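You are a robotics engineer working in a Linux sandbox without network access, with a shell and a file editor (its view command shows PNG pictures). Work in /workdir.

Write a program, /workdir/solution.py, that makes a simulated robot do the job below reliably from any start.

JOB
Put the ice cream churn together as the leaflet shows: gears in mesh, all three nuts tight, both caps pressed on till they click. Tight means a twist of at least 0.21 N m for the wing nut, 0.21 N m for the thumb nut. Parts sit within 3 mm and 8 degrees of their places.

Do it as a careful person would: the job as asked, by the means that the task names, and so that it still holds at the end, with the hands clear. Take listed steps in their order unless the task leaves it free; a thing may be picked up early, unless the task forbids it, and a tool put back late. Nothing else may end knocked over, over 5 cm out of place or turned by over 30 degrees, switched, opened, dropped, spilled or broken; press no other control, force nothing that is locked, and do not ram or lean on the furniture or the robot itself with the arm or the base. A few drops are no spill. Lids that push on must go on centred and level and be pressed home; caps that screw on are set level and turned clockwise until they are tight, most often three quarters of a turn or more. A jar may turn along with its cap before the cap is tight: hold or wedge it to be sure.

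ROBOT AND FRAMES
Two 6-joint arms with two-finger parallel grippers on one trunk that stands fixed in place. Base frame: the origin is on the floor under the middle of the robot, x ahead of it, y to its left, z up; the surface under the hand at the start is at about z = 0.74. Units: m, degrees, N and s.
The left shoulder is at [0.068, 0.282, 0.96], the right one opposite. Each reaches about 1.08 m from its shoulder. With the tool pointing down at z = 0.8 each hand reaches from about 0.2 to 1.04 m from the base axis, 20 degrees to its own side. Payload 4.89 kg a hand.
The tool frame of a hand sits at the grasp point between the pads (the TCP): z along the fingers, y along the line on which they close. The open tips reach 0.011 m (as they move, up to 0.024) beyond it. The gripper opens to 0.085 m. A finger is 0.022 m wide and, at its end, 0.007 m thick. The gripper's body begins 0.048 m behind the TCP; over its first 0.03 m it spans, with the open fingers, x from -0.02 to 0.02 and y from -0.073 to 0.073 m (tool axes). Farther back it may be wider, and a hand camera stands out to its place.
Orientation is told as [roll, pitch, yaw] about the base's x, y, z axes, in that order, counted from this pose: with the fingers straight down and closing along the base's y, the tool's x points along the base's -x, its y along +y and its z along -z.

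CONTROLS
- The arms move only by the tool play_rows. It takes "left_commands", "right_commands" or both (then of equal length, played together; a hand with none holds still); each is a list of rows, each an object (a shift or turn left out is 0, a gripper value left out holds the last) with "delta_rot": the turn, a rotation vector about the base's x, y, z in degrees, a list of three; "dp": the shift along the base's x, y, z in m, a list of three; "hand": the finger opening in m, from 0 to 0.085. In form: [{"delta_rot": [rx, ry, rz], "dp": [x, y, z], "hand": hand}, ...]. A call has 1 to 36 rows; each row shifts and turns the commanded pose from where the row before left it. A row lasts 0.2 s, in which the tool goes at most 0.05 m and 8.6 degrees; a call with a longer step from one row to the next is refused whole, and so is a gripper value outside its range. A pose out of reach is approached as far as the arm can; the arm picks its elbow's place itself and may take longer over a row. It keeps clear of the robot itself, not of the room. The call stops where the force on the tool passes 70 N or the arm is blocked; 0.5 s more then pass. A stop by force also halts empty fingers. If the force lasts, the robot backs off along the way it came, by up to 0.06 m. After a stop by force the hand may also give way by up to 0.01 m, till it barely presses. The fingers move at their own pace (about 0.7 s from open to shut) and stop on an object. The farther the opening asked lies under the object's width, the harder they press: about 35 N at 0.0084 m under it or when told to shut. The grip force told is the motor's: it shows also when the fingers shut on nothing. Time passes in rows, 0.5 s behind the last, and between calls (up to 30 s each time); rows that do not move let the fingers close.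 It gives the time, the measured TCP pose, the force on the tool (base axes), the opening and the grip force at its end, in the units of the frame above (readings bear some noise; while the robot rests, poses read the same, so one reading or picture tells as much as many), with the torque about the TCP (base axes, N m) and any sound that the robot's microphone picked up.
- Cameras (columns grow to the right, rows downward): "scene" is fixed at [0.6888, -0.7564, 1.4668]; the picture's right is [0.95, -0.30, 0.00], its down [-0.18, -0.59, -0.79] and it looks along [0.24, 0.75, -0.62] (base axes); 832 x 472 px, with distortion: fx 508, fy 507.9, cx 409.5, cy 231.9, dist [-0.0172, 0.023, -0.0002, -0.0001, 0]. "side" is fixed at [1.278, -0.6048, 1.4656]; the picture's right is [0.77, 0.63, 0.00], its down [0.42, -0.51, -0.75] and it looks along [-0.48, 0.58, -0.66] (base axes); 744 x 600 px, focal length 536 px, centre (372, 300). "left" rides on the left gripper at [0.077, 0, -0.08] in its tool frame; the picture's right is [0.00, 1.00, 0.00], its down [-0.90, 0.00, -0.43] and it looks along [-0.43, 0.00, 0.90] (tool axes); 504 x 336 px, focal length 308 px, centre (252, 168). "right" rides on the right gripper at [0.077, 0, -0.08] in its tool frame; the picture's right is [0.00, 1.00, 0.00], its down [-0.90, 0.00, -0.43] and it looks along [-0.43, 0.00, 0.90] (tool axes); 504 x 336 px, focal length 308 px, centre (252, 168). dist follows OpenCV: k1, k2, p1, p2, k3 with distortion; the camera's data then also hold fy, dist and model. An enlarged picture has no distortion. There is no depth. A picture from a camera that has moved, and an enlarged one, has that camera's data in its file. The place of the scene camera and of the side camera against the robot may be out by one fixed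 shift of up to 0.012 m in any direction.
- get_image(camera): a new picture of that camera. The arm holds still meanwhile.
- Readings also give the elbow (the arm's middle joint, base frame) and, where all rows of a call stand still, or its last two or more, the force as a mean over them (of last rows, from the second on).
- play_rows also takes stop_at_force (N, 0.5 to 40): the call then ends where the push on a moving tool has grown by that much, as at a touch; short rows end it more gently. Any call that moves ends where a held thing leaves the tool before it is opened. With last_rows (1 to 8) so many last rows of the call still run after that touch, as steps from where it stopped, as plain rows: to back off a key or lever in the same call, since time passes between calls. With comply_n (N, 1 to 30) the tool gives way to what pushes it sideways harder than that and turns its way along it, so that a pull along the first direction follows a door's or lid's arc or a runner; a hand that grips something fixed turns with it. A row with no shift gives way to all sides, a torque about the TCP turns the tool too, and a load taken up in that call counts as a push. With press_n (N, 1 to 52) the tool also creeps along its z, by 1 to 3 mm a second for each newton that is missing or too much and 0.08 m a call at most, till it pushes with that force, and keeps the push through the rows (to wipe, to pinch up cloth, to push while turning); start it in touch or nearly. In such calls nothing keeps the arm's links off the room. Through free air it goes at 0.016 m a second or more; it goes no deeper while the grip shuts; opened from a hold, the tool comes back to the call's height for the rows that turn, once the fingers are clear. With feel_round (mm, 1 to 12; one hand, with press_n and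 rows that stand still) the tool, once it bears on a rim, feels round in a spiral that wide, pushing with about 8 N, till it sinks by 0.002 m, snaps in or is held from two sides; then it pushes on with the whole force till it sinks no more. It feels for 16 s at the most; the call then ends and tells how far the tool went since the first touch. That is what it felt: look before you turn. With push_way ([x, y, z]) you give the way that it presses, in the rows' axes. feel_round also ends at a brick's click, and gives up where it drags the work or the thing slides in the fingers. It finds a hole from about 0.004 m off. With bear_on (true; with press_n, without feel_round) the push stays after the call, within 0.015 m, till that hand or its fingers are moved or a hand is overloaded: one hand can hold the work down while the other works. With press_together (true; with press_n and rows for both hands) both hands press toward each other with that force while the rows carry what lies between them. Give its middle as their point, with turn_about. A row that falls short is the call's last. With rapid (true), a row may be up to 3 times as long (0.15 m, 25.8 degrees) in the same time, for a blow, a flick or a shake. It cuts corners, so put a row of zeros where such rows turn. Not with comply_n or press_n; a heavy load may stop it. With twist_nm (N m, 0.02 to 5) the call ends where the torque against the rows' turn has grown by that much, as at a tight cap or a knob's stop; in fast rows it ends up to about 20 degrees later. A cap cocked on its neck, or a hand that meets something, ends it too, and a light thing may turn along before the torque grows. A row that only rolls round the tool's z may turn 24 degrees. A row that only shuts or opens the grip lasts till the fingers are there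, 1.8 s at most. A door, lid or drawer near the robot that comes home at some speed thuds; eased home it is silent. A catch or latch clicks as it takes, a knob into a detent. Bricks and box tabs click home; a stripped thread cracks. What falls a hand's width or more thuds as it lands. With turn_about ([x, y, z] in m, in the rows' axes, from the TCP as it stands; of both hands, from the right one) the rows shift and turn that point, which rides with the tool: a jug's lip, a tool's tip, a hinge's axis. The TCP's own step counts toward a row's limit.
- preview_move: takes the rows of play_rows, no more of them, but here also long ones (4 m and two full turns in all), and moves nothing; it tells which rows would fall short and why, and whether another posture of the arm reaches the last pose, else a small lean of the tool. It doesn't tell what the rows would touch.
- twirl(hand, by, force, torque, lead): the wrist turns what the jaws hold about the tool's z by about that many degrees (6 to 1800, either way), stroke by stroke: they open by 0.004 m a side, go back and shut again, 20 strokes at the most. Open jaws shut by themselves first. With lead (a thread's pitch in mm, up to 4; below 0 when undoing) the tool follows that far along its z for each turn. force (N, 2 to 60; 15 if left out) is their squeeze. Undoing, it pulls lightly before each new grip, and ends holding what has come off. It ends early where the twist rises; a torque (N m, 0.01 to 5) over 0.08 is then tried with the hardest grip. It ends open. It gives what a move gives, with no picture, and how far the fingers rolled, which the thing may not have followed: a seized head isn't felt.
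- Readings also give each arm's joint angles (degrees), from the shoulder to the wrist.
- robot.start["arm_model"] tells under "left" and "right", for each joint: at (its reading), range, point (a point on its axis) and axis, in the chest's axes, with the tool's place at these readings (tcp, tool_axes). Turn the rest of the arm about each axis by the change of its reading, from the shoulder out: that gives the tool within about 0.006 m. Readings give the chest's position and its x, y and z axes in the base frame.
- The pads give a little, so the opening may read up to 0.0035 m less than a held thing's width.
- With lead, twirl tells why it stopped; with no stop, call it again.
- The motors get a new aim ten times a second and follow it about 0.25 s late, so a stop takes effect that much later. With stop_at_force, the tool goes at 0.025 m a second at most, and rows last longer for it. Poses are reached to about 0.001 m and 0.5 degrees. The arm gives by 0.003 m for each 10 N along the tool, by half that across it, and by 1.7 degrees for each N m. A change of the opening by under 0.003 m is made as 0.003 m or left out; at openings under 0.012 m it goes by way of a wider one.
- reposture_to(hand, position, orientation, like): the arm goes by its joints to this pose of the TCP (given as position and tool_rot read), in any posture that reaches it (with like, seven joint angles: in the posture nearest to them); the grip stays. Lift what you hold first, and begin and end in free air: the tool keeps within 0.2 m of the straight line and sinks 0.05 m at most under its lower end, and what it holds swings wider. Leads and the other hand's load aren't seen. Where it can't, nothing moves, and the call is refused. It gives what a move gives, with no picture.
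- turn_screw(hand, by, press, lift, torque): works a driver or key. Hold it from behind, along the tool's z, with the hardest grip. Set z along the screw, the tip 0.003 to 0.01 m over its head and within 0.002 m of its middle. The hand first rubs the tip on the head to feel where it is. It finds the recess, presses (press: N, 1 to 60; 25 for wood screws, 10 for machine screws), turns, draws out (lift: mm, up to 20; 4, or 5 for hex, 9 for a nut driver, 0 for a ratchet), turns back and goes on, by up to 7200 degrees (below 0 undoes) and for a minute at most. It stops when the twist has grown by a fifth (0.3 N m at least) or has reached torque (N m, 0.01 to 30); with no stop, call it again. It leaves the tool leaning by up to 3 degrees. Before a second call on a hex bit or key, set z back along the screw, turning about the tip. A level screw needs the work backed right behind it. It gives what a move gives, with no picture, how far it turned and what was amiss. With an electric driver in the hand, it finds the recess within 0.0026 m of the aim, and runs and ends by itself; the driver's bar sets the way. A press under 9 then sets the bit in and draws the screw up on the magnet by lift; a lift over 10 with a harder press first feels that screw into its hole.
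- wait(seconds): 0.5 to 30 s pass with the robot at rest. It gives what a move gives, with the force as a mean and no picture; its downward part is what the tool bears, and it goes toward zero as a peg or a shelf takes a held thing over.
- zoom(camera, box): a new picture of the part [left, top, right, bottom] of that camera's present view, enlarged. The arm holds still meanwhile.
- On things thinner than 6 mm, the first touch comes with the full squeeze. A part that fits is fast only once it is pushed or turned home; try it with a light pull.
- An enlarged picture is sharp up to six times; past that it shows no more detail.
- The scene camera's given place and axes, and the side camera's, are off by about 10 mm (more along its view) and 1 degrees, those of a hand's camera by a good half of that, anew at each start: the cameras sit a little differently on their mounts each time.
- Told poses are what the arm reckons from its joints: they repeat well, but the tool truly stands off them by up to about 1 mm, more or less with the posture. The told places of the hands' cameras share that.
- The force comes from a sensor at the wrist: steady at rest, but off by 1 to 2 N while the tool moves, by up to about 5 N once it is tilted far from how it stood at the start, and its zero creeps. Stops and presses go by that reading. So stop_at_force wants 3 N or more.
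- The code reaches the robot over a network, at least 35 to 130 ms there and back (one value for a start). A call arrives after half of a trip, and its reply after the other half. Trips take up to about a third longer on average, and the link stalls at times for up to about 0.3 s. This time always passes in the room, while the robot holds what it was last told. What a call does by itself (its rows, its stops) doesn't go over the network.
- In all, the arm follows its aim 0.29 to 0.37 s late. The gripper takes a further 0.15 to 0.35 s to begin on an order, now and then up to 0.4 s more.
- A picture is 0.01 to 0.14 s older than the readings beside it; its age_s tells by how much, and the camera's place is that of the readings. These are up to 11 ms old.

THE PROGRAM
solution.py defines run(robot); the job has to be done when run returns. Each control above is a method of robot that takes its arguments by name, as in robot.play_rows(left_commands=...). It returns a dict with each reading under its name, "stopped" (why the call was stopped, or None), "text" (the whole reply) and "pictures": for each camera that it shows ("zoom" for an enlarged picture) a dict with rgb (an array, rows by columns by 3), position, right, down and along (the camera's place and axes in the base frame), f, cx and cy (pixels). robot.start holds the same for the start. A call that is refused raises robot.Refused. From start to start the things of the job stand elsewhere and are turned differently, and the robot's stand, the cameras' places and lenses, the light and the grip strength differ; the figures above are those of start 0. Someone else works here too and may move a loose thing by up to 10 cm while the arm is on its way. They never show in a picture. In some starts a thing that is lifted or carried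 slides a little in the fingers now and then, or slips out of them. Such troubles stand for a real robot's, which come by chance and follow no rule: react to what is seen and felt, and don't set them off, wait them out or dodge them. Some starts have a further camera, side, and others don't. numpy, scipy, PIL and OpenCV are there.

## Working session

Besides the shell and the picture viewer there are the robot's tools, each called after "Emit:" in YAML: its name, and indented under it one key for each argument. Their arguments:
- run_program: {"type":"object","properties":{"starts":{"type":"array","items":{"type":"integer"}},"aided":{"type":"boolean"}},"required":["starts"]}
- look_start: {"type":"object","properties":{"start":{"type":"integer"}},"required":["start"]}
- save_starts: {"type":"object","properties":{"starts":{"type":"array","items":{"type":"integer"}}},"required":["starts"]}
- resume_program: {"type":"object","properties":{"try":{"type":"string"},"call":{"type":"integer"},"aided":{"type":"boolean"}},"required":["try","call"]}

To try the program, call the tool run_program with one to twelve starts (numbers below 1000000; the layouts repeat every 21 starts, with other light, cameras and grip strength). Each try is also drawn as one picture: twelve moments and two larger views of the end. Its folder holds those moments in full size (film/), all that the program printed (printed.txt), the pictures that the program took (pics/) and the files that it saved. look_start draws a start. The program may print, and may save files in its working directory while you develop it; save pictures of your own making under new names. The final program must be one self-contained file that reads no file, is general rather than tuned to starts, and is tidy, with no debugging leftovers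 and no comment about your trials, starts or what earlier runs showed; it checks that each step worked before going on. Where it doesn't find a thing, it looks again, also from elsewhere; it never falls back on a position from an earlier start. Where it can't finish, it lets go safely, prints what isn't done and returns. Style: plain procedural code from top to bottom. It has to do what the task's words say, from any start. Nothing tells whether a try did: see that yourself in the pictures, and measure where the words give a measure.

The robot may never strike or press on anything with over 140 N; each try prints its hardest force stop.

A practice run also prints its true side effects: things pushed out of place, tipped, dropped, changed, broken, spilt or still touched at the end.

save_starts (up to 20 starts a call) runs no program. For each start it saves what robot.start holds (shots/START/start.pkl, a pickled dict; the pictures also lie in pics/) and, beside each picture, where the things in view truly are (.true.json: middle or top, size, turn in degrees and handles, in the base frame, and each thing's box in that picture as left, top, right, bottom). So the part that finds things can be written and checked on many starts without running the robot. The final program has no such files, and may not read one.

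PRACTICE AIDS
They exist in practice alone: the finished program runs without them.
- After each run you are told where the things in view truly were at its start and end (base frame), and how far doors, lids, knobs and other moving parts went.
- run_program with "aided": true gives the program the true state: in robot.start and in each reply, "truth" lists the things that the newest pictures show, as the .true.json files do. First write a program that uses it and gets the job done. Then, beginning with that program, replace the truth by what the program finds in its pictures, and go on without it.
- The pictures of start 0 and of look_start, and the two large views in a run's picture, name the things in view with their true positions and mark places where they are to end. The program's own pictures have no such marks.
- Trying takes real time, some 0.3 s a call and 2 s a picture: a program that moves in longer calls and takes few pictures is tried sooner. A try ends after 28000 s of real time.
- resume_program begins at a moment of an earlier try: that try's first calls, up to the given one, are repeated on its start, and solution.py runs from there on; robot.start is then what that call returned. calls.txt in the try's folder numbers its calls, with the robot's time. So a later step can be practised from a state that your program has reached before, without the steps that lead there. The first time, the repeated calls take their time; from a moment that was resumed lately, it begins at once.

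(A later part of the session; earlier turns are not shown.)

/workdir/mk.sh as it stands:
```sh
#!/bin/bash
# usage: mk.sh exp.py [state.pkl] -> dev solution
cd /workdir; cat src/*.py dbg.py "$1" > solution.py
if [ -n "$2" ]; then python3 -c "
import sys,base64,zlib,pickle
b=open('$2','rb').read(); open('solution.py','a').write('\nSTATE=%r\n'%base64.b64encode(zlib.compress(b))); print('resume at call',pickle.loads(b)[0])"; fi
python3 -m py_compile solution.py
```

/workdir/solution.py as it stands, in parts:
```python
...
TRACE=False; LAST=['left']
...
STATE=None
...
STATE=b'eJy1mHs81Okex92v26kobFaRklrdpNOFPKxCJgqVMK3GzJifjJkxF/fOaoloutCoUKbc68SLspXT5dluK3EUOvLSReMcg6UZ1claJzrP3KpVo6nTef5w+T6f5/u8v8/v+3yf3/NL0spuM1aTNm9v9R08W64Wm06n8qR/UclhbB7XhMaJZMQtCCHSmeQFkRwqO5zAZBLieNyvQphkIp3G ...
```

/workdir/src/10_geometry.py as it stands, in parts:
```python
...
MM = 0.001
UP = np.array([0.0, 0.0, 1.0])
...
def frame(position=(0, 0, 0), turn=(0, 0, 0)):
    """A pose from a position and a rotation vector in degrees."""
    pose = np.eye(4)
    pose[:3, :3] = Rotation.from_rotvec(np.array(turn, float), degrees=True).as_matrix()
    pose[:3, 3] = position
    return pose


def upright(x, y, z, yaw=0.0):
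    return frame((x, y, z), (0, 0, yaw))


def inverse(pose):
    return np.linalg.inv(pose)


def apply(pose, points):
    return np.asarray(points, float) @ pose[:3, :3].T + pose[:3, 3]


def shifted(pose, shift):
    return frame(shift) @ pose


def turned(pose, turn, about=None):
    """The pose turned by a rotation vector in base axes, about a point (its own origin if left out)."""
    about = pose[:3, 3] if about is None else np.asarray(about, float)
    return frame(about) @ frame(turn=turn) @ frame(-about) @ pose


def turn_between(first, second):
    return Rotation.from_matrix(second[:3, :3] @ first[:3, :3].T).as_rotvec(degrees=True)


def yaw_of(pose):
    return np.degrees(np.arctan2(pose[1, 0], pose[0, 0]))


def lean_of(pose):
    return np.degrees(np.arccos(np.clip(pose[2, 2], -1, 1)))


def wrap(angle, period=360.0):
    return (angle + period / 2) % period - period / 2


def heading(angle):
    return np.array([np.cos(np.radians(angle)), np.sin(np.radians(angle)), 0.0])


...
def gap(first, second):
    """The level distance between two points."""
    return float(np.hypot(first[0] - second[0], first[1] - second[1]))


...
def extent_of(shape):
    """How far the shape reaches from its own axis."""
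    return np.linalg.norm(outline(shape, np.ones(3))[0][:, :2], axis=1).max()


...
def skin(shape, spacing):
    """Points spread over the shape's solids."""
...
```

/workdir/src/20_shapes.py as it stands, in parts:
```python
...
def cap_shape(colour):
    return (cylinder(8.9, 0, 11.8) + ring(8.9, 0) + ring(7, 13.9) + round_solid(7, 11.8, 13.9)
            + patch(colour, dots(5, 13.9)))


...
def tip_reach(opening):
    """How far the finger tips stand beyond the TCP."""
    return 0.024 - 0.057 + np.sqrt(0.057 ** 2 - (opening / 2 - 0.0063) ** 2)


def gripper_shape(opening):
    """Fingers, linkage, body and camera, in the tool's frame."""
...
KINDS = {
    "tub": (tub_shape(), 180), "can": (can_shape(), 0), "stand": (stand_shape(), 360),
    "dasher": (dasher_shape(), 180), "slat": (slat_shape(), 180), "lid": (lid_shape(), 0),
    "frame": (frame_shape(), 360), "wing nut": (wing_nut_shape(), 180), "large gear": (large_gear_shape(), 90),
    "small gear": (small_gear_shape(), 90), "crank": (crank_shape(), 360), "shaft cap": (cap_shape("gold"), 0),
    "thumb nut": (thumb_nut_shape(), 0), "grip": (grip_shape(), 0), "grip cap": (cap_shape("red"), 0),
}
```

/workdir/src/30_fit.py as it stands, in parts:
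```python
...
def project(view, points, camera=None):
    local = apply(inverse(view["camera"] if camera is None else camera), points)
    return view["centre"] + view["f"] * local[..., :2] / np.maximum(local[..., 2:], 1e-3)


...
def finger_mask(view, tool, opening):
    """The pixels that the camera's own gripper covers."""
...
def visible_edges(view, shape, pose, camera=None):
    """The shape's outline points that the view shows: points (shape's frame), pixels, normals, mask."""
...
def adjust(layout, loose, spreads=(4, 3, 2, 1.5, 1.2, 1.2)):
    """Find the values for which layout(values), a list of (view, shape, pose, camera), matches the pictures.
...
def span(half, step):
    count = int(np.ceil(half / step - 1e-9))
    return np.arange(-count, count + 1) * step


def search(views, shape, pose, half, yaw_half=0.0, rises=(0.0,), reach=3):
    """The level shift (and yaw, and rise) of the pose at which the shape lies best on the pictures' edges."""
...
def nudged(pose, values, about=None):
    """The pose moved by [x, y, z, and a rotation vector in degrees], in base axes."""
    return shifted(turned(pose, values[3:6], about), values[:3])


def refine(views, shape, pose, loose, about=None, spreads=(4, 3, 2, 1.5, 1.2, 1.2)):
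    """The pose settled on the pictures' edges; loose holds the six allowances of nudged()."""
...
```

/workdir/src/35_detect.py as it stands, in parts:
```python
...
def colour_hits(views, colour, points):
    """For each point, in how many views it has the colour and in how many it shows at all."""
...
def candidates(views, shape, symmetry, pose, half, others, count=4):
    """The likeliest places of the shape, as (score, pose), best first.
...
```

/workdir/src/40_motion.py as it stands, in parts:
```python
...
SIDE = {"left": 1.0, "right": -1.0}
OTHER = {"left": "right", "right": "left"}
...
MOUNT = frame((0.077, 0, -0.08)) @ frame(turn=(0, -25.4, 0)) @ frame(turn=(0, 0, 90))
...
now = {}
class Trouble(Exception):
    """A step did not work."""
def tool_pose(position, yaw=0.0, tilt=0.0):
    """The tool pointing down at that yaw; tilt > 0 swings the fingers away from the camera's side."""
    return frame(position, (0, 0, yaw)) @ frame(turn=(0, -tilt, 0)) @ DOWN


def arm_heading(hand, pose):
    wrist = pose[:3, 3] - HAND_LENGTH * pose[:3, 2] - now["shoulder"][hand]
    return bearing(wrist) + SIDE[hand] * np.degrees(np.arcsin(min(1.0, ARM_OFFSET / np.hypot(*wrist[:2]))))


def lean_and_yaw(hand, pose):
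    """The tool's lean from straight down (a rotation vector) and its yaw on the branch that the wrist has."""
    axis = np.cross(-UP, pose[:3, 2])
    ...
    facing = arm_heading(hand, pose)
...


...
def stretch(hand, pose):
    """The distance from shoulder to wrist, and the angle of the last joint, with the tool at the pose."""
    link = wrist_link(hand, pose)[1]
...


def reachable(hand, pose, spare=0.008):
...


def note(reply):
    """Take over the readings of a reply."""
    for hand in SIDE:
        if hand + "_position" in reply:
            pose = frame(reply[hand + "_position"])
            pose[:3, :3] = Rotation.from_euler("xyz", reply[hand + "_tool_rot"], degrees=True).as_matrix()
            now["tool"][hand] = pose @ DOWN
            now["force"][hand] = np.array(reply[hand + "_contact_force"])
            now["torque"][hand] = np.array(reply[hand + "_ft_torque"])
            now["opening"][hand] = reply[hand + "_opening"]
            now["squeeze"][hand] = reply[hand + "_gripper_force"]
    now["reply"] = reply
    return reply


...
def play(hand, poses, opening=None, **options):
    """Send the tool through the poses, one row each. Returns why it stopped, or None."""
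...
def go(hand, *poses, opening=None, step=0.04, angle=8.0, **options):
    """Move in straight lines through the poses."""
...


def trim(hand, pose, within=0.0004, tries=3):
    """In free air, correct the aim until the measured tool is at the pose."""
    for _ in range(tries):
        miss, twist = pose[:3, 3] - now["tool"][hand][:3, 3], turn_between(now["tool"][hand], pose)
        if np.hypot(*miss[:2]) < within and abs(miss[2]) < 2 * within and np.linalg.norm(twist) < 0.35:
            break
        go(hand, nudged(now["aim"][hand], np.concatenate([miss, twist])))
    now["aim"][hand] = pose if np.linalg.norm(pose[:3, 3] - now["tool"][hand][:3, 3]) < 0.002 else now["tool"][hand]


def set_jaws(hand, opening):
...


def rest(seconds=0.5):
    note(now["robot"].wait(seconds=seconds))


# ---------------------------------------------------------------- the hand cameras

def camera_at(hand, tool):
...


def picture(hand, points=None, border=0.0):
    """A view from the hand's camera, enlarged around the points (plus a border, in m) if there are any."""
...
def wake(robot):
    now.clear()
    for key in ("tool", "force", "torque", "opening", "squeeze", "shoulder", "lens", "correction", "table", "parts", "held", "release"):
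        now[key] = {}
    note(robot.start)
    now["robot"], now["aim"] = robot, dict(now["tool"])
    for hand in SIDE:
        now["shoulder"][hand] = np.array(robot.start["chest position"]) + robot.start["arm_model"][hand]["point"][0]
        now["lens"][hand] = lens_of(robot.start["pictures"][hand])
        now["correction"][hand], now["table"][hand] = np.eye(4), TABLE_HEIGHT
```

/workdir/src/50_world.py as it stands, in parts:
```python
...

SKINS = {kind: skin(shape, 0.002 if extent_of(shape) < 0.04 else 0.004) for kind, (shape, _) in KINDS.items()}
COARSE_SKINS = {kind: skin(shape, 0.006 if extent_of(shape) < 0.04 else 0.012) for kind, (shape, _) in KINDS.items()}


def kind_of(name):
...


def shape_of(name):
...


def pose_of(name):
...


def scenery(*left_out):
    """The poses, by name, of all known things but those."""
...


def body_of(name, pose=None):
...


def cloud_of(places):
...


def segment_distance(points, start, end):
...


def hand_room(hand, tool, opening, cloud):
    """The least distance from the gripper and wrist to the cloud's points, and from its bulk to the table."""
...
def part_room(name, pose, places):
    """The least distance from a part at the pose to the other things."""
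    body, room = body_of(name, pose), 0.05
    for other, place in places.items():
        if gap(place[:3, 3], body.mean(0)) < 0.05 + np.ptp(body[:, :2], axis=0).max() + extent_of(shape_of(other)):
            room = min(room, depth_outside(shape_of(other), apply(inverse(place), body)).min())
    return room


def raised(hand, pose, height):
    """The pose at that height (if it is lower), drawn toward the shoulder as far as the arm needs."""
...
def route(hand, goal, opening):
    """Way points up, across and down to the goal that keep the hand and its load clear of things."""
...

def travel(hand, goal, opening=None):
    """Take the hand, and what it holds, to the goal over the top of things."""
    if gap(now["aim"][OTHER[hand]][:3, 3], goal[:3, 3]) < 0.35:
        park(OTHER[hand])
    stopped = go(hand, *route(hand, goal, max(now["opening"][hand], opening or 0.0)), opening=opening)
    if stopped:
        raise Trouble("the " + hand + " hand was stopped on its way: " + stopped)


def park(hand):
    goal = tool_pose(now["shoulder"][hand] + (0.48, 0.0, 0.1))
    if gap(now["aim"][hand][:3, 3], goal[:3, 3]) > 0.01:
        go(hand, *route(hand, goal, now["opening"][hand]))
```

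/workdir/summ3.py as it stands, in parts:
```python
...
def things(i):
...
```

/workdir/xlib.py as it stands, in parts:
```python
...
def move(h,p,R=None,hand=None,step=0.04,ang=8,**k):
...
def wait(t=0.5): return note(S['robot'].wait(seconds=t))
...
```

```bash
cd /workdir && cp -r src src_old && python3 - <<'EOF'
s=open('src/50_world.py').read()
s=s.replace('''SKINS = {kind: skin(shape, 0.002 if extent_of(shape) < 0.04 else 0.004) for kind, (shape, _) in KINDS.items()}
COARSE_SKINS = {kind: skin(shape, 0.006 if extent_of(shape) < 0.04 else 0.012) for kind, (shape, _) in KINDS.items()}
''','''COARSE_SKINS = {kind: skin(shape, 0.006 if len(skin(shape, 0.006)) < 800 else 0.012) for kind, (shape, _) in KINDS.items()}
SIZES = {kind: np.linalg.norm(points, axis=1).max() for kind, points in COARSE_SKINS.items()}
SKINS = {kind: skin(shape, 0.002 if SIZES[kind] < 0.1 else 0.004) for kind, (shape, _) in KINDS.items()}
''')
s=s.replace('''        if gap(place[:3, 3], body.mean(0)) < 0.05 + np.ptp(body[:, :2], axis=0).max() + extent_of(shape_of(other)):
''','''        if np.linalg.norm(body - place[:3, 3], axis=1).min() < 0.05 + SIZES[kind_of(other)]:
''')
s=s[:s.index('def travel(')]+'''def travel(hand, goal, opening=None):
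    """Take the hand, and what it holds, to the goal over the top of things."""
    if gap(now["aim"][OTHER[hand]][:3, 3], goal[:3, 3]) < 0.35 and "gripper" not in now["parts"]:
        park(OTHER[hand])
    move(hand, *route(hand, goal, max(now["opening"][hand], opening or 0.0)), opening=opening)


def park(hand):
    goal = tool_pose(now["shoulder"][hand] + (0.48, 0.0, 0.1))
    if gap(now["aim"][hand][:3, 3], goal[:3, 3]) > 0.01:
        move(hand, *route(hand, goal, now["opening"][hand]))
'''
open('src/50_world.py','w').write(s)
s=open('src/20_shapes.py').read()
s=s.replace('''"grip cap": (cap_shape("red"), 0),
''','''"grip cap": (cap_shape("red"), 0),
    "gripper": (gripper_shape(0.008), 360),
''')
open('src/20_shapes.py','w').write(s)
s=open('src/40_motion.py').read()
s=s.replace('''def trim(hand''','''def move(hand, *poses, **options):
    """Go through the poses in free air."""
    stopped = go(hand, *poses, **options)
    if stopped:
        raise Trouble("the " + hand + " hand was stopped on its way: " + stopped)


def trim(hand''')
s=s.replace('''        go(hand, nudged(now["aim"][hand], np.concatenate([miss, twist])))''','''        move(hand, nudged(now["aim"][hand], np.concatenate([miss, twist])))''')
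s=s.replace('''    for key in ("tool", "force", "torque", "opening", "squeeze", "shoulder", "lens", "correction", "table", "parts", "held", "release"):
        now[key] = {}
    note(robot.start)
    now["robot"], now["aim"] = robot, dict(now["tool"])
''','''    for key in ("tool", "force", "torque", "opening", "shoulder", "lens", "correction", "table", "parts", "held", "bias"):
        now[key] = {}
    note(robot.start)
    now.update(robot=robot, aim=dict(now["tool"]), fitted=["tub"], views=[])
''')
s=s.replace('''            now["squeeze"][hand] = reply[hand + "_gripper_force"]
''','')
s=s.replace('''def rest(seconds=0.5):
    note(now["robot"].wait(seconds=seconds))
''','''def touch(hand, point, reach=0.006):
    """Bring the shut finger tips down on a point. Returns the height at which they meet something."""
    tool = tool_pose(point + tip_reach(0.0) * UP, lean_and_yaw(hand, now["aim"][hand])[1])
    travel(hand, shifted(tool, reach * UP), 0.0)
    trim(hand, shifted(tool, reach * UP))
    if not go(hand, shifted(tool, -reach * UP), stop_at_force=4):
        raise Trouble("the " + hand + " hand felt nothing where it should")
    return now["tool"][hand][2, 3] - tip_reach(0.0)
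''')
# touch needs travel: move it to the world file
i=s.index('def touch('); j=s.index('# ---------------------------------------------------------------- the hand cameras')
t=s[i:j]; s=s[:i]+s[j:]
open('src/40_motion.py','w').write(s)
open('src/50_world.py','a').write('\n\n'+t.rstrip()+'\n')
EOF
cat > src/60_look.py <<'EOF'


# ---------------------------------------------------------------- looking at parts

BENCH = ((0.615, 1.12), (-0.6, 0.6))
SURVEY = {"left": ((0.68, 0.05, 0), (0.68, 0.36, 0), (0.8, 0.14, 12), (0.8, 0.38, 12)),
          "right": ((0.68, -0.05, 0), (0.68, -0.36, 0), (0.8, -0.14, 12), (0.8, -0.38, 12))}
LOOSE = ("tub", "frame", "stand", "lid", "can", "crank", "small gear", "large gear", "shaft cap", "grip cap", "grip",
         "thumb nut", "wing nut 1", "wing nut 2")
IN_STAND = {"dasher": (0, 0.029, 0.015), "slat 1": (0.025, -0.029, 0.008), "slat 2": (-0.025, -0.029, 0.008)}


def screened(view, name):
    """The view, told which other things may hide the named part."""
    eye, target = view["camera"][:3, 3], body_of(name).mean(0)
    reach = np.linalg.norm(body_of(name) - target, axis=1).max()
    view["screens"] = [(shape_of(other), place) for other, place in scenery(name).items()
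                       if segment_distance(body_of(other), eye, target).min() < reach + 0.01]
    return view


def close_up(hand, name, border=0.012):
    return screened(picture(hand, body_of(name), border), name)


def share_in_sight(hand, tool, name, middle, radius):
    """How much of a part's outline around the middle the camera would see from that pose of the tool."""
    view = dict(now["lens"][hand], camera=camera_at(hand, tool))
    view["fingers"] = finger_mask(view, tool, 0.085)
    shape, pose = shape_of(name), pose_of(name)
    points, _, _, facing = visible_edges(dict(view, margin=-1e4, screens=[]), shape, pose)
    facing &= np.linalg.norm(apply(pose, points) - middle, axis=1) < radius
    return (visible_edges(screened(view, name), shape, pose)[3] & facing).sum() / (facing.sum() + 0.1)


def viewpoint(hand, name, turn, middle, radius):
    """A free pose of the tool with a clear, steep view of a part's spot, as near that turn of the wrist as may be."""
    cloud, best = cloud_of(scenery()), (np.inf, None)
    options = [(abs(swing) / 300 + tilt / 150 + rise * 1.5, swing, tilt, rise)
               for swing in (0, 30, -30, 60, -60, 90, -90) for tilt in (0, 12, 24) for rise in (0.05, 0.09, 0.15, 0.22)]
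    for cost, swing, tilt, rise in sorted(options):
        if best[0] < cost:
            break
        tool = tool_pose(middle, arm_heading(hand, tool_pose(middle)) + turn + swing, tilt)
        tool = raised(hand, shifted(tool, -rise * tool[:3, 2]), 0.0)
        if reachable(hand, tool) and hand_room(hand, tool, 0.085, cloud) > 0.018:
            cost += 1.2 * (1 - share_in_sight(hand, tool, name, middle, radius)) + gap(tool[:3, 3], middle)
            best = min(best, (cost, tool), key=lambda entry: entry[0])
    if best[1] is None:
        raise Trouble("the " + name + " can't be looked at")
    return best[1]


def look_round(hand, name, turns, features=()):
    """Views of a part from several sides: of all of it, or of its features (x, y, z, radius in mm)."""
    body, views = body_of(name), []
    spots = [(apply(pose_of(name), np.array(feature[:3]) * MM), feature[3] * MM) for feature in features]
    for middle, radius in spots or [(np.append(pose_of(name)[:2, 3], body[:, 2].max()), 1.0)]:
        facing = stretch(hand, now["aim"][hand])[1]
        for turn in sorted(turns, reverse=bool(facing < 0)):
            travel(hand, viewpoint(hand, name, turn, middle, radius), 0.085)
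            views.append(screened(picture(hand, [middle], radius), name) if spots else close_up(hand, name))
    return views


def settle(views, name, half, rises=(0.0,), height=0.001, lean=0.0):
    """Fit a part near its known pose. Returns the pose and the share of its outline that was found."""
    shape, symmetry = KINDS[kind_of(name)]
    pose, _ = search(views, shape, pose_of(name), half, 10.0 * bool(symmetry), rises)
    return refine(views, shape, pose, (0.003, 0.003, height, lean, lean, 4 * bool(symmetry)))


def confirm(views, name, half, least=0.45, **allowances):
    """If the views show the part about where it was, note its pose and return True."""
    pose, support = settle(views, name, half, **allowances)
    if support > least:
        now["parts"][name] = pose
    return support > least


def solve_mount(views, guess):
    """The correction to the camera's told place that makes all views of the gear frame agree."""
    shape = KINDS["frame"][0]
    marks = np.array([[110, 0, 10], [-110, 0, 10], [0, 0, 10], [0, 20, 10], [0, -20, 10]]) * MM
    seen = []
    for view in views:
        pose, _ = search([view], shape, guess, 0.03, 4, rises=span(0.02, 0.01))
        pose, _ = refine([view], shape, pose, (0.005, 0.005, 0.008, 1, 1, 2))
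        seen.append(project(view, apply(pose, marks)))

    def unpack(values):
        return frame(values[:3], values[3:6]), nudged(guess, [*values[6:9], 0, 0, values[9]])

    def misfit(values):
        correction, pose = unpack(values)
        errors = [project(view, apply(pose, marks), view["told"] @ correction) - pixels for view, pixels in zip(views, seen)]
        return np.append(errors, values[8] / 0.003)

    def layout(values):
        correction, pose = unpack(rough + values)
        return [(view, shape, pose, view["told"] @ correction) for view in views]

    loose = np.array([0.003] * 3 + [0.5] * 3 + [0.003] * 3 + [1.0])
    rough = least_squares(misfit, np.zeros(10), loss="soft_l1", x_scale=loose).x
    fine, support = adjust(layout, loose)
    return (*unpack(rough + fine), support)


def calibrate(hand):
    """Find how the hand's camera really sits, and the table's height, by looking at the gear frame and touching it."""
    middle = now["parts"]["frame"][:3, 3] + (-0.03, 0.02 * SIDE[hand], 0.22)
    facing = arm_heading(hand, tool_pose(middle))
    stations = [((0, 0, 0), facing + turn * SIDE[hand], 0) for turn in (-135, -45, 45, 135)]
    stations += [((-0.02, -0.09, 0), 0, 0), ((-0.02, 0.09, 0), 0, 0), ((-0.12, 0, 0), 0, 20), ((0, 0, 0.1), 0, -10)]
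    views = []
    for shift, yaw, tilt in stations:
        travel(hand, raised(hand, tool_pose(middle + shift, yaw, tilt), 0.0), 0.085)
        views.append(picture(hand, body_of("frame"), 0.03))
    correction, pose, support = solve_mount(views, now["parts"]["frame"])
    if support < 0.65:
        raise Trouble("the " + hand + " camera could not be calibrated")
    now["correction"][hand], now["parts"]["frame"], now["table"][hand] = correction, pose, pose[2, 3]
    ends = apply(pose, [(0.085, 0, 0.01), (-0.085, 0, 0.01)])
    rise = touch(hand, ends[np.argmax(ends[:, 1] * SIDE[hand])]) - ends[0, 2]
    now["correction"][hand] = inverse(MOUNT) @ frame((0, 0, -rise)) @ MOUNT @ correction
    now["table"][hand] += rise


def free_hands():
    return [hand for hand in SIDE if hand not in now["held"]]


def survey():
    """Take wide views of the bench with the hands that are free."""
    now["views"] = []
    for hand in free_hands():
        for x, y, tilt in SURVEY[hand]:
            travel(hand, raised(hand, tool_pose((x, y, now["table"][hand] + 0.28), 0.0, tilt), 0.0), 0.085)
            now["views"].append(dict(picture(hand), hand=hand))


def spot(name, middle=None, half=None):
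    """The likeliest standing places of a part in the wide views, as (score, pose), around a point or anywhere."""
    others = [(shape_of(other), place) for other, place in scenery(name, "gripper").items()]
    for view in now["views"]:
        view.update(screens=others, camera=view["told"] @ now["correction"][view["hand"]])
    if middle is None:
        middle, half = np.mean(BENCH, 1), np.ptp(BENCH, axis=1) / 2
    pose = upright(middle[0], middle[1], np.mean(list(now["table"].values())))
    return [entry for entry in candidates(now["views"], *KINDS[kind_of(name)], pose, half, others) if entry[0] > 0.3]


def put_in_place(name, pose):
    """Note the pose of a part, and with it of what it carries."""
    if name == "tub":
        pose = upright(*pose[:3, 3], wrap(yaw_of(pose) + 90, 180) - 90)
        for other in now["fitted"][1:]:
            now["parts"][other] = pose @ inverse(now["parts"]["tub"]) @ now["parts"][other]
    if name == "stand":
        now["parts"].update({other: pose @ frame(place) for other, place in IN_STAND.items() if other not in now["fitted"]})
    now["parts"][name] = pose


def take_stock():
    """Find in the wide views every part that still stands on the bench."""
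    for name in LOOSE:
        if name == "tub" or name not in now["fitted"]:
            found = spot(name, now["parts"][name][:3, 3], (0.012, 0.012)) if name in now["parts"] else []
            if not found or found[0][0] < 0.6:
                found = spot(name)
            if found:
                put_in_place(name, found[0][1])
EOF
cat > src/70_handle.py <<'EOF'


# ---------------------------------------------------------------- taking hold of parts

# kind: its grips, as (offset of the grip from the part's axis, height of the grip's middle, lowest height of the finger
# tips, width, room for the open fingers (all mm), turns of the hand against the part)
ALL_ROUND = tuple(range(0, 360, 15))
GRIPS = {
    "can": [((0, side * 46.5), 109, 98, 4, 16, ALL_ROUND) for side in (1, -1)],
    "dasher": [((0, 0), 126, 112, 10, 24, ALL_ROUND)],
    "slat": [((x, 0), 83, 74, 6, 12, (0, 180)) for x in (0, 3, -3)],
    "lid": [((0, 0), 18, 11.5, 27.6, 16, ALL_ROUND)],
    "frame": [((0, 0), 6, 2, 40, 18, (0, 180))],
    "wing nut": [((0, 0), 6, 2.5, 16, 14, (0, 180))],
    "large gear": [((0, 0), 15, 10.5, 22, 16, (0, 90, 180, 270))],
    "small gear": [((0, 0), 28, 19, 27.4, 14, ALL_ROUND)],
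    "crank": [((0, 0), 6, 2, 29.7, 14, (0, 180))],
    "shaft cap": [((0, 0), 8, 3, 17.8, 14, ALL_ROUND)],
    "grip cap": [((0, 0), 8, 3, 17.8, 14, ALL_ROUND)],
    "thumb nut": [((0, 0), 10, 3.5, 26.4, 14, ALL_ROUND)],
    "grip": [((0, 0), 27, 18, 23.7, 14, ALL_ROUND)],
}
TILTS = (0, 8, 16, 24, 32, 40, 48)


def grasps(name, tilt):
    """The ways to hold a part with the tool tilted about its closing line: (tool in the part's frame, opening)."""
    ways = []
    for (x, y), middle, lowest, width, room, turns in GRIPS[kind_of(name)]:
        beyond = (middle - lowest - 11 * abs(np.sin(np.radians(tilt)))) / np.cos(np.radians(tilt))
        back = frame((0, 0, beyond * MM - tip_reach(width * MM)))
        for turn in turns:
            place = apply(upright(0, 0, 0, turn * (turns is ALL_ROUND)), (x * MM, y * MM, middle * MM))
            ways.append((tool_pose(place, turn, tilt) @ back, (width + room) * MM))
    return ways


def width_of(name):
    return GRIPS[kind_of(name)][0][3] * MM


def station_cost(hand, tool, opening, cloud, rise, memory):
    """How awkward it is for the hand to be at a pose and to rise from it; infinite if it can't."""
    key = tuple(np.round(tool[:3].ravel(), 4))
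    if key not in memory:
        memory[key] = np.inf
        if reachable(hand, tool) and reachable(hand, shifted(tool, rise * UP)):
            room = min(hand_room(hand, shifted(tool, share * rise * UP), opening, cloud) for share in (0, 0.4, 1))
            if room > 0.0005:
                memory[key] = max(0.0, 1 - room / 0.012) ** 2 * 3 + (stretch(hand, tool)[1] / 150) ** 2 / 2
    return memory[key]


def plan_grasp(hand, name, goals, depth, places):
    """The least awkward way to take the part, lift it straight up, and lower it by depth to one of the goals.

    Returns (cost, tool in the part's frame, opening, goal); the cost is infinite if there is no way."""
    cloud, memory, best = cloud_of(places), {}, (np.inf, None, None, None)
    for size in TILTS:
        for tilt in {size, -size} if size / 12 < best[0] else ():
            for grasp, opening in grasps(name, tilt):
                cost = size / 12 + station_cost(hand, pose_of(name) @ grasp, opening, cloud, 0.025, memory)
                for goal in goals if cost < best[0] else ():
                    total = cost + station_cost(hand, goal @ grasp, width_of(name) + 0.01, cloud, depth, memory)
                    if total < best[0]:
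                        best = (total, grasp, opening, goal)
    return best


def equivalents(name, pose):
    """The poses in which the part looks the same."""
    return [pose @ upright(0, 0, 0, turn) for turn in range(0, 360, KINDS[kind_of(name)][1] or 15)]


def take(hand, name, goals, depth):
    """Pick a part up so that it can be lowered by depth to one of the goals. Returns that goal."""
    if not confirm(look_round(hand, name, (-70, 70)), name, 0.008):
        raise Trouble("the " + name + " is not where it was")
    cost, grasp, opening, goal = plan_grasp(hand, name, goals, depth, scenery(name))
    if np.isinf(cost):
        raise Trouble("there is no room to take the " + name)
    height = body_of(name)[:, 2].max() + 0.04
    travel(hand, raised(hand, pose_of(name) @ grasp, height), opening)
    if not confirm([close_up(hand, name)], name, 0.004, height=0.0):
        raise Trouble("the " + name + " is not where it was")
    tool = pose_of(name) @ grasp
    move(hand, raised(hand, tool, height))
    if go(hand, tool, stop_at_force=8):
        raise Trouble("the hand met something at the " + name)
    trim(hand, tool)
    if abs(set_jaws(hand, 0.0) - width_of(name)) > 0.003:
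        raise Trouble("the hand missed the " + name)
    view, (shape, symmetry) = close_up(hand, name), KINDS[kind_of(name)]
    pose, _ = refine([view], shape, pose_of(name), (0.001, 0.001, 0, 0, 0, 2 * bool(symmetry)), spreads=(8, 6, 4, 3, 2, 1.5, 1.2))
    now["held"][hand] = (name, inverse(now["tool"][hand]) @ pose)
    now["bias"][hand] = slide(hand, view)
    move(hand, shifted(now["aim"][hand], 0.025 * UP), step=0.01)
    return goal


def slid(hand, values):
    """The held part's place in the tool's frame after it slid along the pads and turned between them."""
    pads = (0, 0, tip_reach(now["opening"][hand]) - 0.006)
    return nudged(now["held"][hand][1], values, pads)


def slide(hand, view, start=(0, 0, 0, 0, 0, 0)):
    """The values for slid() that the view shows, and the share of the outline that was found."""
    shape, tool = shape_of(now["held"][hand][0]), now["tool"][hand]
    values, support = adjust(lambda values: [(view, shape, tool @ slid(hand, values + start), view["camera"])],
                             (0.0015, 0.0003, 0.0015, 0.2, 1.5, 0.3), (6, 4, 3, 2, 1.5, 1.2))
    return values + start, support


def regard(hand):
    """Look whether the held part has slid in the fingers, and note how it sits now."""
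    name = now["held"][hand][0]
    if now["opening"][hand] < width_of(name) - 0.003:
        raise Trouble("the " + name + " has slipped out")
    view = close_up(hand, name)
    bias, clear = now["bias"][hand]
    values, support = slide(hand, view, bias)
    if support < 0.6 * clear:
        raise Trouble("the " + name + " has slid in the fingers")


def tool_for(hand, pose):
    """The tool's pose that puts the held part at the pose."""
    return pose @ inverse(now["held"][hand][1])


def lower(hand, goal, depth):
    """Bring the held part over the goal and lower it there, feeling round if it comes down on something too soon."""
    name, height = now["held"][hand][0], depth + 0.004
    travel(hand, tool_for(hand, shifted(goal, height * UP)))
    regard(hand)
    offsets = [np.zeros(3)] + [radius * heading(angle) for radius in (0.0008, 0.0016) for angle in range(0, 360, 60)]
    for offset in offsets:
        above = tool_for(hand, shifted(goal, offset + height * UP))
        move(hand, above)
        trim(hand, above)
        go(hand, tool_for(hand, shifted(goal, offset - 0.003 * UP)), stop_at_force=4)
        left = pose_of(name)[2, 3] - goal[2, 3]
        if left < 0.002:
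            return
        height = min(left + 0.003, depth + 0.004)
        move(hand, shifted(now["aim"][hand], (height - left) * UP))
    raise Trouble("the " + name + " does not go in")


def let_go(hand):
    """Open the fingers and take them up, clear of the part."""
    name = now["held"][hand][0]
    pose = pose_of(name)
    now["parts"][name] = upright(*pose[:3, 3], yaw_of(pose))
    del now["held"][hand]
    set_jaws(hand, max(now["opening"][hand], width_of(name) + 0.01))
    move(hand, raised(hand, now["aim"][hand], body_of(name)[:, 2].max() + 0.04))
EOF
cat > src/80_steps.py <<'EOF'


# ---------------------------------------------------------------- making room, and drawing the tub within reach

SITE = (0.72, 0.01)
TUB_WALL_SLANT = 5.6


def nearer_hand(name):
    return max(free_hands(), key=lambda hand: SIDE[hand] * pose_of(name)[1, 3])


def site_pose():
    return upright(*SITE, pose_of("tub")[2, 3], -90)


def free_places(hand, name):
    """Places on the bare bench with room all round and off the tub's way, nearest first."""
    here, places, found = pose_of(name), scenery(name), []
    for x in np.arange(0.66, 0.92, 0.025):
        for y in SIDE[hand] * np.arange(0.15, 0.56, 0.025):
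            for yaw in (0, 90) if SIZES[kind_of(name)] > 0.08 else (yaw_of(here),):
                pose = upright(x, y, now["table"][hand], yaw)
                floor = body_of(name, pose) * (1, 1, 0) + pose[2, 3] * UP
                if (floor[:, 0].min() > BENCH[0][0] + 0.015 and np.abs(floor[:, 1]).max() < BENCH[1][1]
                        and segment_distance(floor, pose_of("tub")[:3, 3], site_pose()[:3, 3]).min() > 0.19):
                    bare, seen = colour_hits(now["views"], "pale", floor).sum(0)
                    room = part_room(name, pose, places)
                    found.append((gap(pose[:3, 3], here[:3, 3]) + 20 * (0.05 - room) + 1 - bare / (seen + 1), pose))
    return [pose for _, pose in sorted(found, key=lambda entry: entry[0])]


def set_aside(name):
    hand = nearer_hand(name) if name != "frame" else "right"
    goal = take(hand, name, equivalents(name, free_places(hand, name)[0]), 0.02)
    lower(hand, goal, 0.008)
    let_go(hand)


def in_the_way(name):
    """Whether a part lies on the tub's way to the site, or could hardly be taken once the churn stands there."""
    start, site = pose_of("tub"), site_pose()
    way = [nudged(start, share * np.append((site - start)[:3, 3], turn_between(start, site))) for share in np.linspace(0, 1, 12)]
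    if min(part_room(name, pose_of(name), {"tub": pose}) for pose in way[1:]) < 0.012:
        return True
    places = dict(scenery(name), tub=site, frame=site @ frame((0, 0, 0.15)))
    return (name != "frame" and gap(pose_of(name)[:3, 3], SITE) < 0.22
            and plan_grasp(nearer_hand(name), name, [pose_of(name)], 0.02, places)[0] > 3)


def draw_tub():
    """Slide the tub by its near wall to the site, where both hands can work straight above it."""
    hand = "left"
    if not confirm(look_round(hand, "tub", (0,)), "tub", 0.008):
        raise Trouble("the tub is not where it was")
    grasp = frame((0, -0.0888, 0.124), (TUB_WALL_SLANT, 0, 0)) @ tool_pose((0, 0, 0.006))
    tool = pose_of("tub") @ grasp
    above = shifted(tool, -0.05 * tool[:3, 2])
    travel(hand, above, 0.04)
    if not confirm([close_up(hand, "tub")], "tub", 0.004, 0.3, height=0.0):
        raise Trouble("the tub is not where it was")
    if go(hand, tool, stop_at_force=8) or abs(set_jaws(hand, 0.0) - 0.011) > 0.004:
        raise Trouble("the hand missed the tub's wall")
    stopped = go(hand, site_pose() @ grasp, step=0.01, angle=2, stop_at_force=15)
    put_in_place("tub", now["tool"][hand] @ inverse(grasp))
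    set_jaws(hand, 0.04)
    move(hand, shifted(now["aim"][hand], -0.05 * now["aim"][hand][:3, 2]))
    if stopped or not confirm(look_round(hand, "tub", (-70, 70)), "tub", 0.012):
        raise Trouble("the tub did not follow")


def make_room():
    if gap(pose_of("tub")[:3, 3], SITE) > 0.02:
        for name in LOOSE[1:]:
            if name in GRIPS or kind_of(name) in GRIPS:
                if name not in now["fitted"] and in_the_way(name):
                    set_aside(name)
        draw_tub()


# ---------------------------------------------------------------- fitting the parts

# part: what it sits on, its place there, how far above that it rests until it is screwed or pressed home, how far it is
# lowered into place, and the features (x, y, z, radius) of what it sits on to aim by (all mm); in the leaflet's order
STUDS = ((110, 0, 167, 13), (-110, 0, 167, 13))
SEATS = {
    "can": ("tub", (0, 0, 12.5), 0, 130, ()),
    "dasher": ("can", (0, 0, 4.5), 0, 125, ()),
    "slat 1": ("dasher", (32, 0, 12.5), 0, 68, ()),
    "slat 2": ("dasher", (-32, 0, 12.5), 0, 68, ()),
    "lid": ("dasher", (0, 0, 108), 0, 64, ((0, 0, 160, 20),)),
    "frame": ("tub", (0, 0, 150), 0, 39, STUDS),
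    "wing nut 1": ("tub", (-110, 0, 160), 6.5, 6, STUDS[1:]),
    "wing nut 2": ("tub", (110, 0, 160), 6.5, 6, STUDS[:1]),
    "large gear": ("dasher", (0, 0, 143), 0, 29, ((0, 0, 158, 20),)),
    "small gear": ("frame", (50, 0, 10), 0, 32, ((50, 0, 30, 20),)),
    "shaft cap": ("dasher", (0, 0, 161), 2, 9, ((0, 0, 166, 13),)),
    "crank": ("small gear", (0, 0, 36.3), 0, 21, ((0, 0, 46, 22),)),
    "thumb nut": ("small gear", (0, 0, 46.3), 5.5, 6, ((0, 0, 52, 13),)),
    "grip": ("crank", (66, 0, 9), 0, 48, ((66, 0, 45, 18),)),
    "grip cap": ("crank", (66, 0, 46), 2, 9, ((66, 0, 52, 13),)),
}
THREAD_PITCH = 0.001
TIGHT = 0.36
PRESS = 48


def seat_of(name):
    """Where a part is to end, by the known pose of what it sits on."""
    base, place = SEATS[name][:2]
    yaw, churn = yaw_of(pose_of(base)), yaw_of(pose_of("tub"))
    if name == "dasher":
        yaw = churn
    elif name == "small gear":
        yaw = churn + 11.25 - 1.5 * wrap(yaw_of(pose_of("large gear")) - churn, 15)
    elif name == "crank":
        yaw = churn - 78.75 + wrap(yaw - churn + 78.75, 90)
    return upright(*apply(pose_of(base), np.array(place) * MM), yaw)


def aim_at_seat(hand, name):
    base, _, _, _, features = SEATS[name]
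    if not confirm(look_round(hand, base, (-100, 0, 100), features), base, 0.004, 0.3):
        raise Trouble("the " + base + " is not where it was")
    return seat_of(name)


def bring(hand, name):
    """Take a part and set it on its seat. Returns the seat, turned as the part now is."""
    seat, (_, _, rests, depth, _) = aim_at_seat(hand, name), SEATS[name]
    goals = equivalents(name, shifted(seat, rests * MM * UP))
    if "nut" in name:
        goals = [turned(goals[0], (0, 0, yaw)) for yaw in ALL_ROUND]
    goal = take(hand, name, goals, depth * MM)
    if "nut" in name:
        goal = turned(goal, (0, 0, stretch(hand, tool_for(hand, goal))[1] + 140))
    lower(hand, goal, depth * MM)
    return shifted(goal, -rests * MM * UP)


def check_seated(hand, name, seat):
    now["parts"][name] = seat
    pose, support = settle(look_round(hand, name, (-100, 0, 100)), name, 0.003, np.arange(5) * 0.003, 0.002, 2.0)
    if support < 0.35 or np.linalg.norm((pose - seat)[:3, 3]) > 0.003 or lean_of(pose) > 4:
        raise Trouble("the " + name + " does not sit in its place")
    now["parts"][name] = upright(*pose[:3, 3], yaw_of(pose))


def screw_down(hand, name, seat):
    """Turn the held nut clockwise, half a turn with each new grip, until it is tight."""
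    nut, first = shifted(seat, (0, 0, pose_of(name)[2, 3] - seat[2, 3])), 70
    grasp = grasps(name, 0)[0][0]
    for stroke in range(24):
        def along(angle):
            drop = min(angle / 360 * THREAD_PITCH, max(0.0, nut[2, 3] - seat[2, 3]))
            return tool_for(hand, shifted(turned(nut, (0, 0, -angle)), -drop * UP))

        idle, sweep = now["torque"][hand][2], 180 + first * (stroke == 0)
        pace = 15 if nut[2, 3] - seat[2, 3] > 0.0025 else 5
        if play(hand, [along(angle) for angle in np.linspace(0, sweep, sweep // pace + 1)[1:]], twist_nm=0.22):
            for _ in range(30):
                play(hand, [turned(now["aim"][hand], (0, 0, -1.5))] * 2)
                if now["torque"][hand][2] - idle > TIGHT:
                    return
        nut = now["aim"][hand] @ now["held"][hand][1]
        set_jaws(hand, 0.042)
        now["held"][hand] = (name, inverse(grasp if abs(wrap(yaw_of(nut @ grasp) - yaw_of(now["aim"][hand]))) < 90 else frame(turn=(0, 0, 180)) @ grasp))
        play(hand, [tool_for(hand, turned(nut, (0, 0, angle))) for angle in np.arange(1, 10) * 20])
        nut = turned(nut, (0, 0, 180))
        trim(hand, tool_for(hand, nut))
        if abs(set_jaws(hand, 0.0) - width_of(name)) > 0.003:
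            raise Trouble("the " + name + " has come off")
    raise Trouble("the " + name + " does not get tight")


def press_home(hand, name, seat):
    top = apply(seat, (0, 0, 0.0139))
    touch(hand, top, 0.008)
    play(hand, [now["aim"][hand]] * 10, press_n=PRESS)
    move(hand, shifted(now["tool"][hand], 0.03 * UP), step=0.005)


def steady_crank(hand):
    """Pinch the crank's pin from the side, so that the crank stays level and does not turn."""
    tool = pose_of("crank") @ tool_pose((0.066, 0, 0.028), 180, 65) @ frame((0, 0, -0.012))
    before = shifted(tool, -0.05 * tool[:3, 2])
    move(hand, raised(hand, shifted(before, (-0.05, 0.15 * SIDE[hand], 0)), 1.05), before, opening=0.03)
    now["parts"]["gripper"] = tool
    if go(hand, tool, stop_at_force=6) or abs(set_jaws(hand, 0.0) - 0.008) > 0.003:
        raise Trouble("the hand missed the crank's pin")
    now["steadying"] = hand


def release_crank():
    hand = now.pop("steadying")
    del now["parts"]["gripper"]
    set_jaws(hand, 0.03)
    before = shifted(now["aim"][hand], -0.06 * now["aim"][hand][:3, 2])
    move(hand, before, raised(hand, shifted(before, (-0.05, 0.15 * SIDE[hand], 0)), 1.05))
    park(hand)


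def fit(name):
    hand = nearer_hand(name) if name not in ("thumb nut",) else OTHER[now["steadying"]]
    seat = bring(hand, name)
    if name == "crank":
        steady_crank(OTHER[hand])
    if "nut" in name:
        screw_down(hand, name, seat)
        seat = upright(*seat[:3, 3], yaw_of(pose_of(name)))
    let_go(hand)
    if "cap" in name:
        press_home(hand, name, seat)
    if name == "thumb nut":
        release_crank()
    check_seated(hand, name, seat)
    now["fitted"].append(name)


def get_bearings():
    survey()
    put_in_place("frame", spot("frame")[0][1])
    for hand in SIDE:
        calibrate(hand)
    take_stock()
EOF
cat > dbg.py <<'EOF'


# ======== development helpers
import pickle, time, base64, zlib
np.set_printoptions(suppress=True,linewidth=200,precision=4)
VIEWS=[]; TRACE=False; LAST=['left']; STATE=None; T0=time.time()
class Counted:
    def __init__(s,r,n=0): s.r=r; s.n=n; s.start=r.start; s.Refused=r.Refused; s.truth=r.start.get('truth')
    def __getattr__(s,k):
        f=getattr(s.r,k)
        def call(**a):
            s.n+=1; r=f(**a)
            if r.get('truth'): s.truth=r['truth']
            if k not in('zoom','get_image'):
                h=a.get('hand') or ('left' if 'left_commands' in a else 'right' if 'right_commands' in a else LAST[0]); LAST[0]=h
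                news=[l for l in extra(r) if l!=r['stopped']]
                if news: print(f'  #{s.n} NEWS',k,news)
                opts={x:y for x,y in a.items() if not x.endswith('commands')}
                if r.get('stopped') or TRACE or set(opts)-{'stop_at_force','twist_nm'}: print(f'  #{s.n}',k[:5],opts,line_of(r,h))
            return r
        return call
def line_of(r,h):
    return ' '.join(map(str,[h[0],r.get('t'),r[h+'_position'],r[h+'_tool_rot'],'F',r[h+'_contact_force'],'T',r[h+'_ft_torque'],'op',r[h+'_opening'],r[h+'_gripper_force'],(r['stopped'] or '').split('hand): ')[-1][:90 if 'changed by as much' not in (r['stopped'] or '') else 9]]))
def keep(tag,hand,v,**k):
    d={a:b for a,b in v.items() if a not in ('image','maps','screens','fingers')}
    d.update(screens=[],tag=tag,hand=hand,tools=dict(now['tool']),openings=dict(now['opening']),parts=scenery(),held=dict(now['held']),call=now['robot'].n,**k); VIEWS.append(d); return v
def dump(): pickle.dump(VIEWS,open('views.pkl','wb'))
def extra(r):
    return [l for l in r['text'].split('\n') if not l.startswith(('t:','left_','right_','chest','left joints','right joints'))]
def brief(h,tag=''): print(tag,line_of(now['reply'],h))
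def show(P,ref=None):
    if ref is not None: P=inverse(ref)@P
    l=np.cross(UP,P[:3,2]); return f'{(P[:3,3]*1e3).round(1)} yaw {yaw_of(P):.1f} lean {np.degrees(l[:2]).round(1)}'
def checkpoint(tag):
    print('CHECK',tag,'call',now['robot'].n,'t',now['reply'].get('t'),f'real {time.time()-T0:.0f}')
    st={k:v for k,v in now.items() if k not in('robot','reply')}; st['views']=[]
    pickle.dump((now['robot'].n,st),open(f'state_{tag.replace(" ","_")}.pkl','wb'))
def tr(*names):
    r=now['robot'].get_image(camera='scene')
    for t in r.get('truth',[]):
        if t['name'] in names: print('   truth',t['name'],t['centre'],t['foot_top_z'],t['tilt'],t['yaw'])
_wake=wake
def wake(robot):
    if STATE:
        n,st=pickle.loads(zlib.decompress(base64.b64decode(STATE))); now.clear(); now.update(st); now['robot']=Counted(robot,n); now['reply']=robot.start
    else: _wake(Counted(robot))
def near_hand(v): return min(SIDE,key=lambda h:gap(now['tool'][h][:3,3],v['camera'][:3,3]))
_settle=settle
def settle(views,name,half,*a,**k):
    p,s=_settle(views,name,half,*a,**k); print(f'  #{now["robot"].n} settle{len(views)} {name} {s:.2f}',show(p),'moved',((p-pose_of(name))[:3,3]*1e3).round(1),round(wrap(yaw_of(p)-yaw_of(pose_of(name))),1))
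    for v in views: keep('settle '+name,near_hand(v),v,name=name,pose=p)
    return p,s
_slide=slide
def slide(hand,view,*a):
    v,s=_slide(hand,view,*a); name=now['held'][hand][0]
    print(f'  #{now["robot"].n} slide {name} {s:.2f}',(v[:3]*1e3).round(2),v[3:].round(2),'op',now['opening'][hand]); keep('slide '+name,hand,view,name=name,pose=now['tool'][hand]@slid(hand,v))
    return v,s
_lower=lower
def lower(hand,goal,depth):
    _lower(hand,goal,depth); print('  lowered',now['held'][hand][0],show(pose_of(now['held'][hand][0]),goal),'tilt',round(180-lean_of(now['tool'][hand])))
_spot=spot
def spot(name,*a):
    r=_spot(name,*a); print('  spot',name,len(a),[(round(s,2),*(p[:2,3]*1e3).round().astype(int).tolist(),round(yaw_of(p))) for s,p in r[:2]]); return r
_calibrate=calibrate
def calibrate(h):
    _calibrate(h); print('  calib',h,show(now['correction'][h]),'table',round(now['table'][h]*1e3,2),'seen',round(now['parts']['frame'][2,3]*1e3,2))
_fit=fit
def fit(name):
    _fit(name); print('  fitted',name,show(pose_of(name),pose_of('tub'))); checkpoint(name)
EOF
cat > e.py <<'EOF'
def run(robot):
    wake(robot)
    try:
        if not STATE:
            get_bearings(); checkpoint('found'); make_room(); checkpoint('room')
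        for name in SEATS:
            if name not in now['fitted']: fit(name)
    except Trouble as e: print('TROUBLE',e)
    finally: dump()
EOF
./mk.sh e.py; python3 - <<'EOF'
exec(open('dev.py').read())
for r in (-40,0,40):
    T=tool_pose((.72,0,.9),r); print(r,arm_heading('left',T),stretch('left',T))
print({k:(len(COARSE_SKINS[k]),len(SKINS[k]),round(SIZES[k],3)) for k in KINDS})
g=upright(.72,0,.74,-90)@frame((0, -0.0888, 0.124), (TUB_WALL_SLANT, 0, 0)) @ tool_pose((0, 0, 0.006)); print(g)
EOF
grep step runs/017_start0/printed.txt | cut -c1-150 | head -30
```

```text
-40 -22.608428466423923 (np.float64(0.6949960432761323), np.float64(17.391571533576066))
0 -22.608428466423923 (np.float64(0.6949960432761323), np.float64(-22.608428466423934))
40 -22.608428466423923 (np.float64(0.6949960432761323), np.float64(-62.60842846642393))
{'tub': (1976, 13758, np.float64(0.206)), 'can': (730, 5362, np.float64(0.127)), 'stand': (282, 9362, np.float64(0.085)), 'dasher': (700, 1304, np.float64(0.171)), 'slat': (128, 944, np.float64(0.09)), 'lid': (765, 5312, np.float64(0.052)), 'frame': (260, 1842, np.float64(0.128)), 'wing nut': (104, 510, np.float64(0.025)), 'large gear': (244, 1614, np.float64(0.028)), 'small gear': (340, 2009, np.float64(0.057)), 'crank': (324, 2130, np.float64(0.089)), 'shaft cap': (96, 445, np.float64(0.016)), 'thumb nut': (170, 780, np.float64(0.02)), 'grip': (170, 966, np.float64(0.038)), 'grip cap': (96, 445, np.float64(0.016)), 'gripper': (1224, 8188, np.float64(0.283))}
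[[-0.     0.995  0.098  0.631]
 [ 1.     0.    -0.    -0.   ]
 [-0.     0.098 -0.995  0.87 ]
 [ 0.     0.     0.     1.   ]]
step l 667.9 [0.7157, 0.1236, 0.9247] [0.0, 0.0, 71.7] F [0.2, -0.1, -0.2] T [0.01, -0.01, 0.11] op 0.0161 34.5 
step l 669.2 [0.7157, 0.1236, 0.9247] [0.0, 0.0, 69.7] F [1.0, -0.6, -1.2] T [0.05, -0.03, 0.09] op 0.0161 34.7 
step l 670.5 [0.7157, 0.1236, 0.9247] [0.0, 0.0, 67.7] F [-0.2, -0.4, 0.2] T [0.09, 0.07, 0.04] op 0.0161 35.1 
step l 671.8 [0.7157, 0.1236, 0.9247] [0.0, 0.0, 65.8] F [-0.3, -0.4, -0.4] T [0.1, -0.08, 0.06] op 0.0161 34.7 
step l 673.1 [0.7156, 0.1236, 0.9247] [0.0, 0.0, 63.9] F [-0.1, -0.5, -0.7] T [0.05, -0.07, 0.07] op 0.0161 34.2 
step l 674.4 [0.7156, 0.1237, 0.9247] [0.0, 0.0, 61.6] F [0.6, -0.2, -1.1] T [0.08, -0.04, 0.06] op 0.0161 34.8 
step l 675.8 [0.7156, 0.1238, 0.9247] [0.0, 0.0, 59.7] F [0.0, 0.6, -0.1] T [-0.02, -0.05, 0.11] op 0.0161 34.8 
step l 677.1 [0.7157, 0.1239, 0.9247] [0.0, 0.0, 58.0] F [-0.5, 0.3, 0.5] T [0.04, 0.02, 0.21] op 0.0161 35.3 
step l 678.5 [0.7157, 0.1239, 0.9247] [0.0, 0.0, 55.8] F [0.4, -0.6, 0.4] T [0.19, 0.14, 0.2] op 0.0161 34.9 
step l 679.8 [0.7157, 0.1239, 0.9247] [0.0, 0.0, 54.1] F [-0.8, -0.4, 0.9] T [0.17, 0.0, 0.22] op 0.0161 34.7 
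step l 681.1 [0.7157, 0.1239, 0.9247] [0.0, 0.0, 51.9] F [-0.1, -0.1, 0.7] T [0.03, 0.09, 0.25] op 0.0161 35.4 
step l 682.5 [0.7157, 0.124, 0.9247] [0.0, 0.0, 50.1] F [-0.3, -0.2, 0.8] T [0.07, 0.05, 0.3] op 0.0161 35.1 
step l 683.8 [0.7158, 0.124, 0.9247] [0.0, 0.1, 47.8] F [0.0, 0.0, 0.1] T [0.04, -0.1, 0.26] op 0.0161 34.9 
step l 685.1 [0.7158, 0.124, 0.9247] [0.0, 0.1, 46.1] F [-0.1, 0.0, 0.1] T [-0.07, -0.05, 0.35] op 0.0161 35.1 
step l 686.4 [0.7158, 0.124, 0.9247] [0.0, 0.0, 44.2] F [0.2, -0.1, -0.2] T [-0.19, 0.05, 0.3] op 0.0161 35.3 
step l 687.7 [0.7158, 0.124, 0.9247] [0.0, 0.0, 42.3] F [0.1, -0.4, 0.1] T [0.11, -0.02, 0.37] op 0.0161 34.6 
step l 689.0 [0.7159, 0.1241, 0.9247] [0.0, 0.0, 40.1] F [-0.2, -1.3, -0.3] T [0.19, -0.06, 0.29] op 0.0161 34.6 
step l 690.3 [0.7161, 0.124, 0.9247] [0.0, 0.0, 38.3] F [1.1, 2.5, -0.4] T [-0.12, -0.08, 0.44] op 0.0161 34.5 
step l 691.6 [0.7164, 0.1237, 0.9246] [0.1, -0.1, 36.4] F [2.1, 2.0, -0.3] T [0.21, -0.01, 0.45] op 0.0161 34.5 
step l 692.9 [0.7163, 0.1237, 0.9246] [0.0, -0.2, 34.3] F [4.2, 1.2, 0.2] T [0.02, 0.1, 0.48] op 0.0161 34.6 
```

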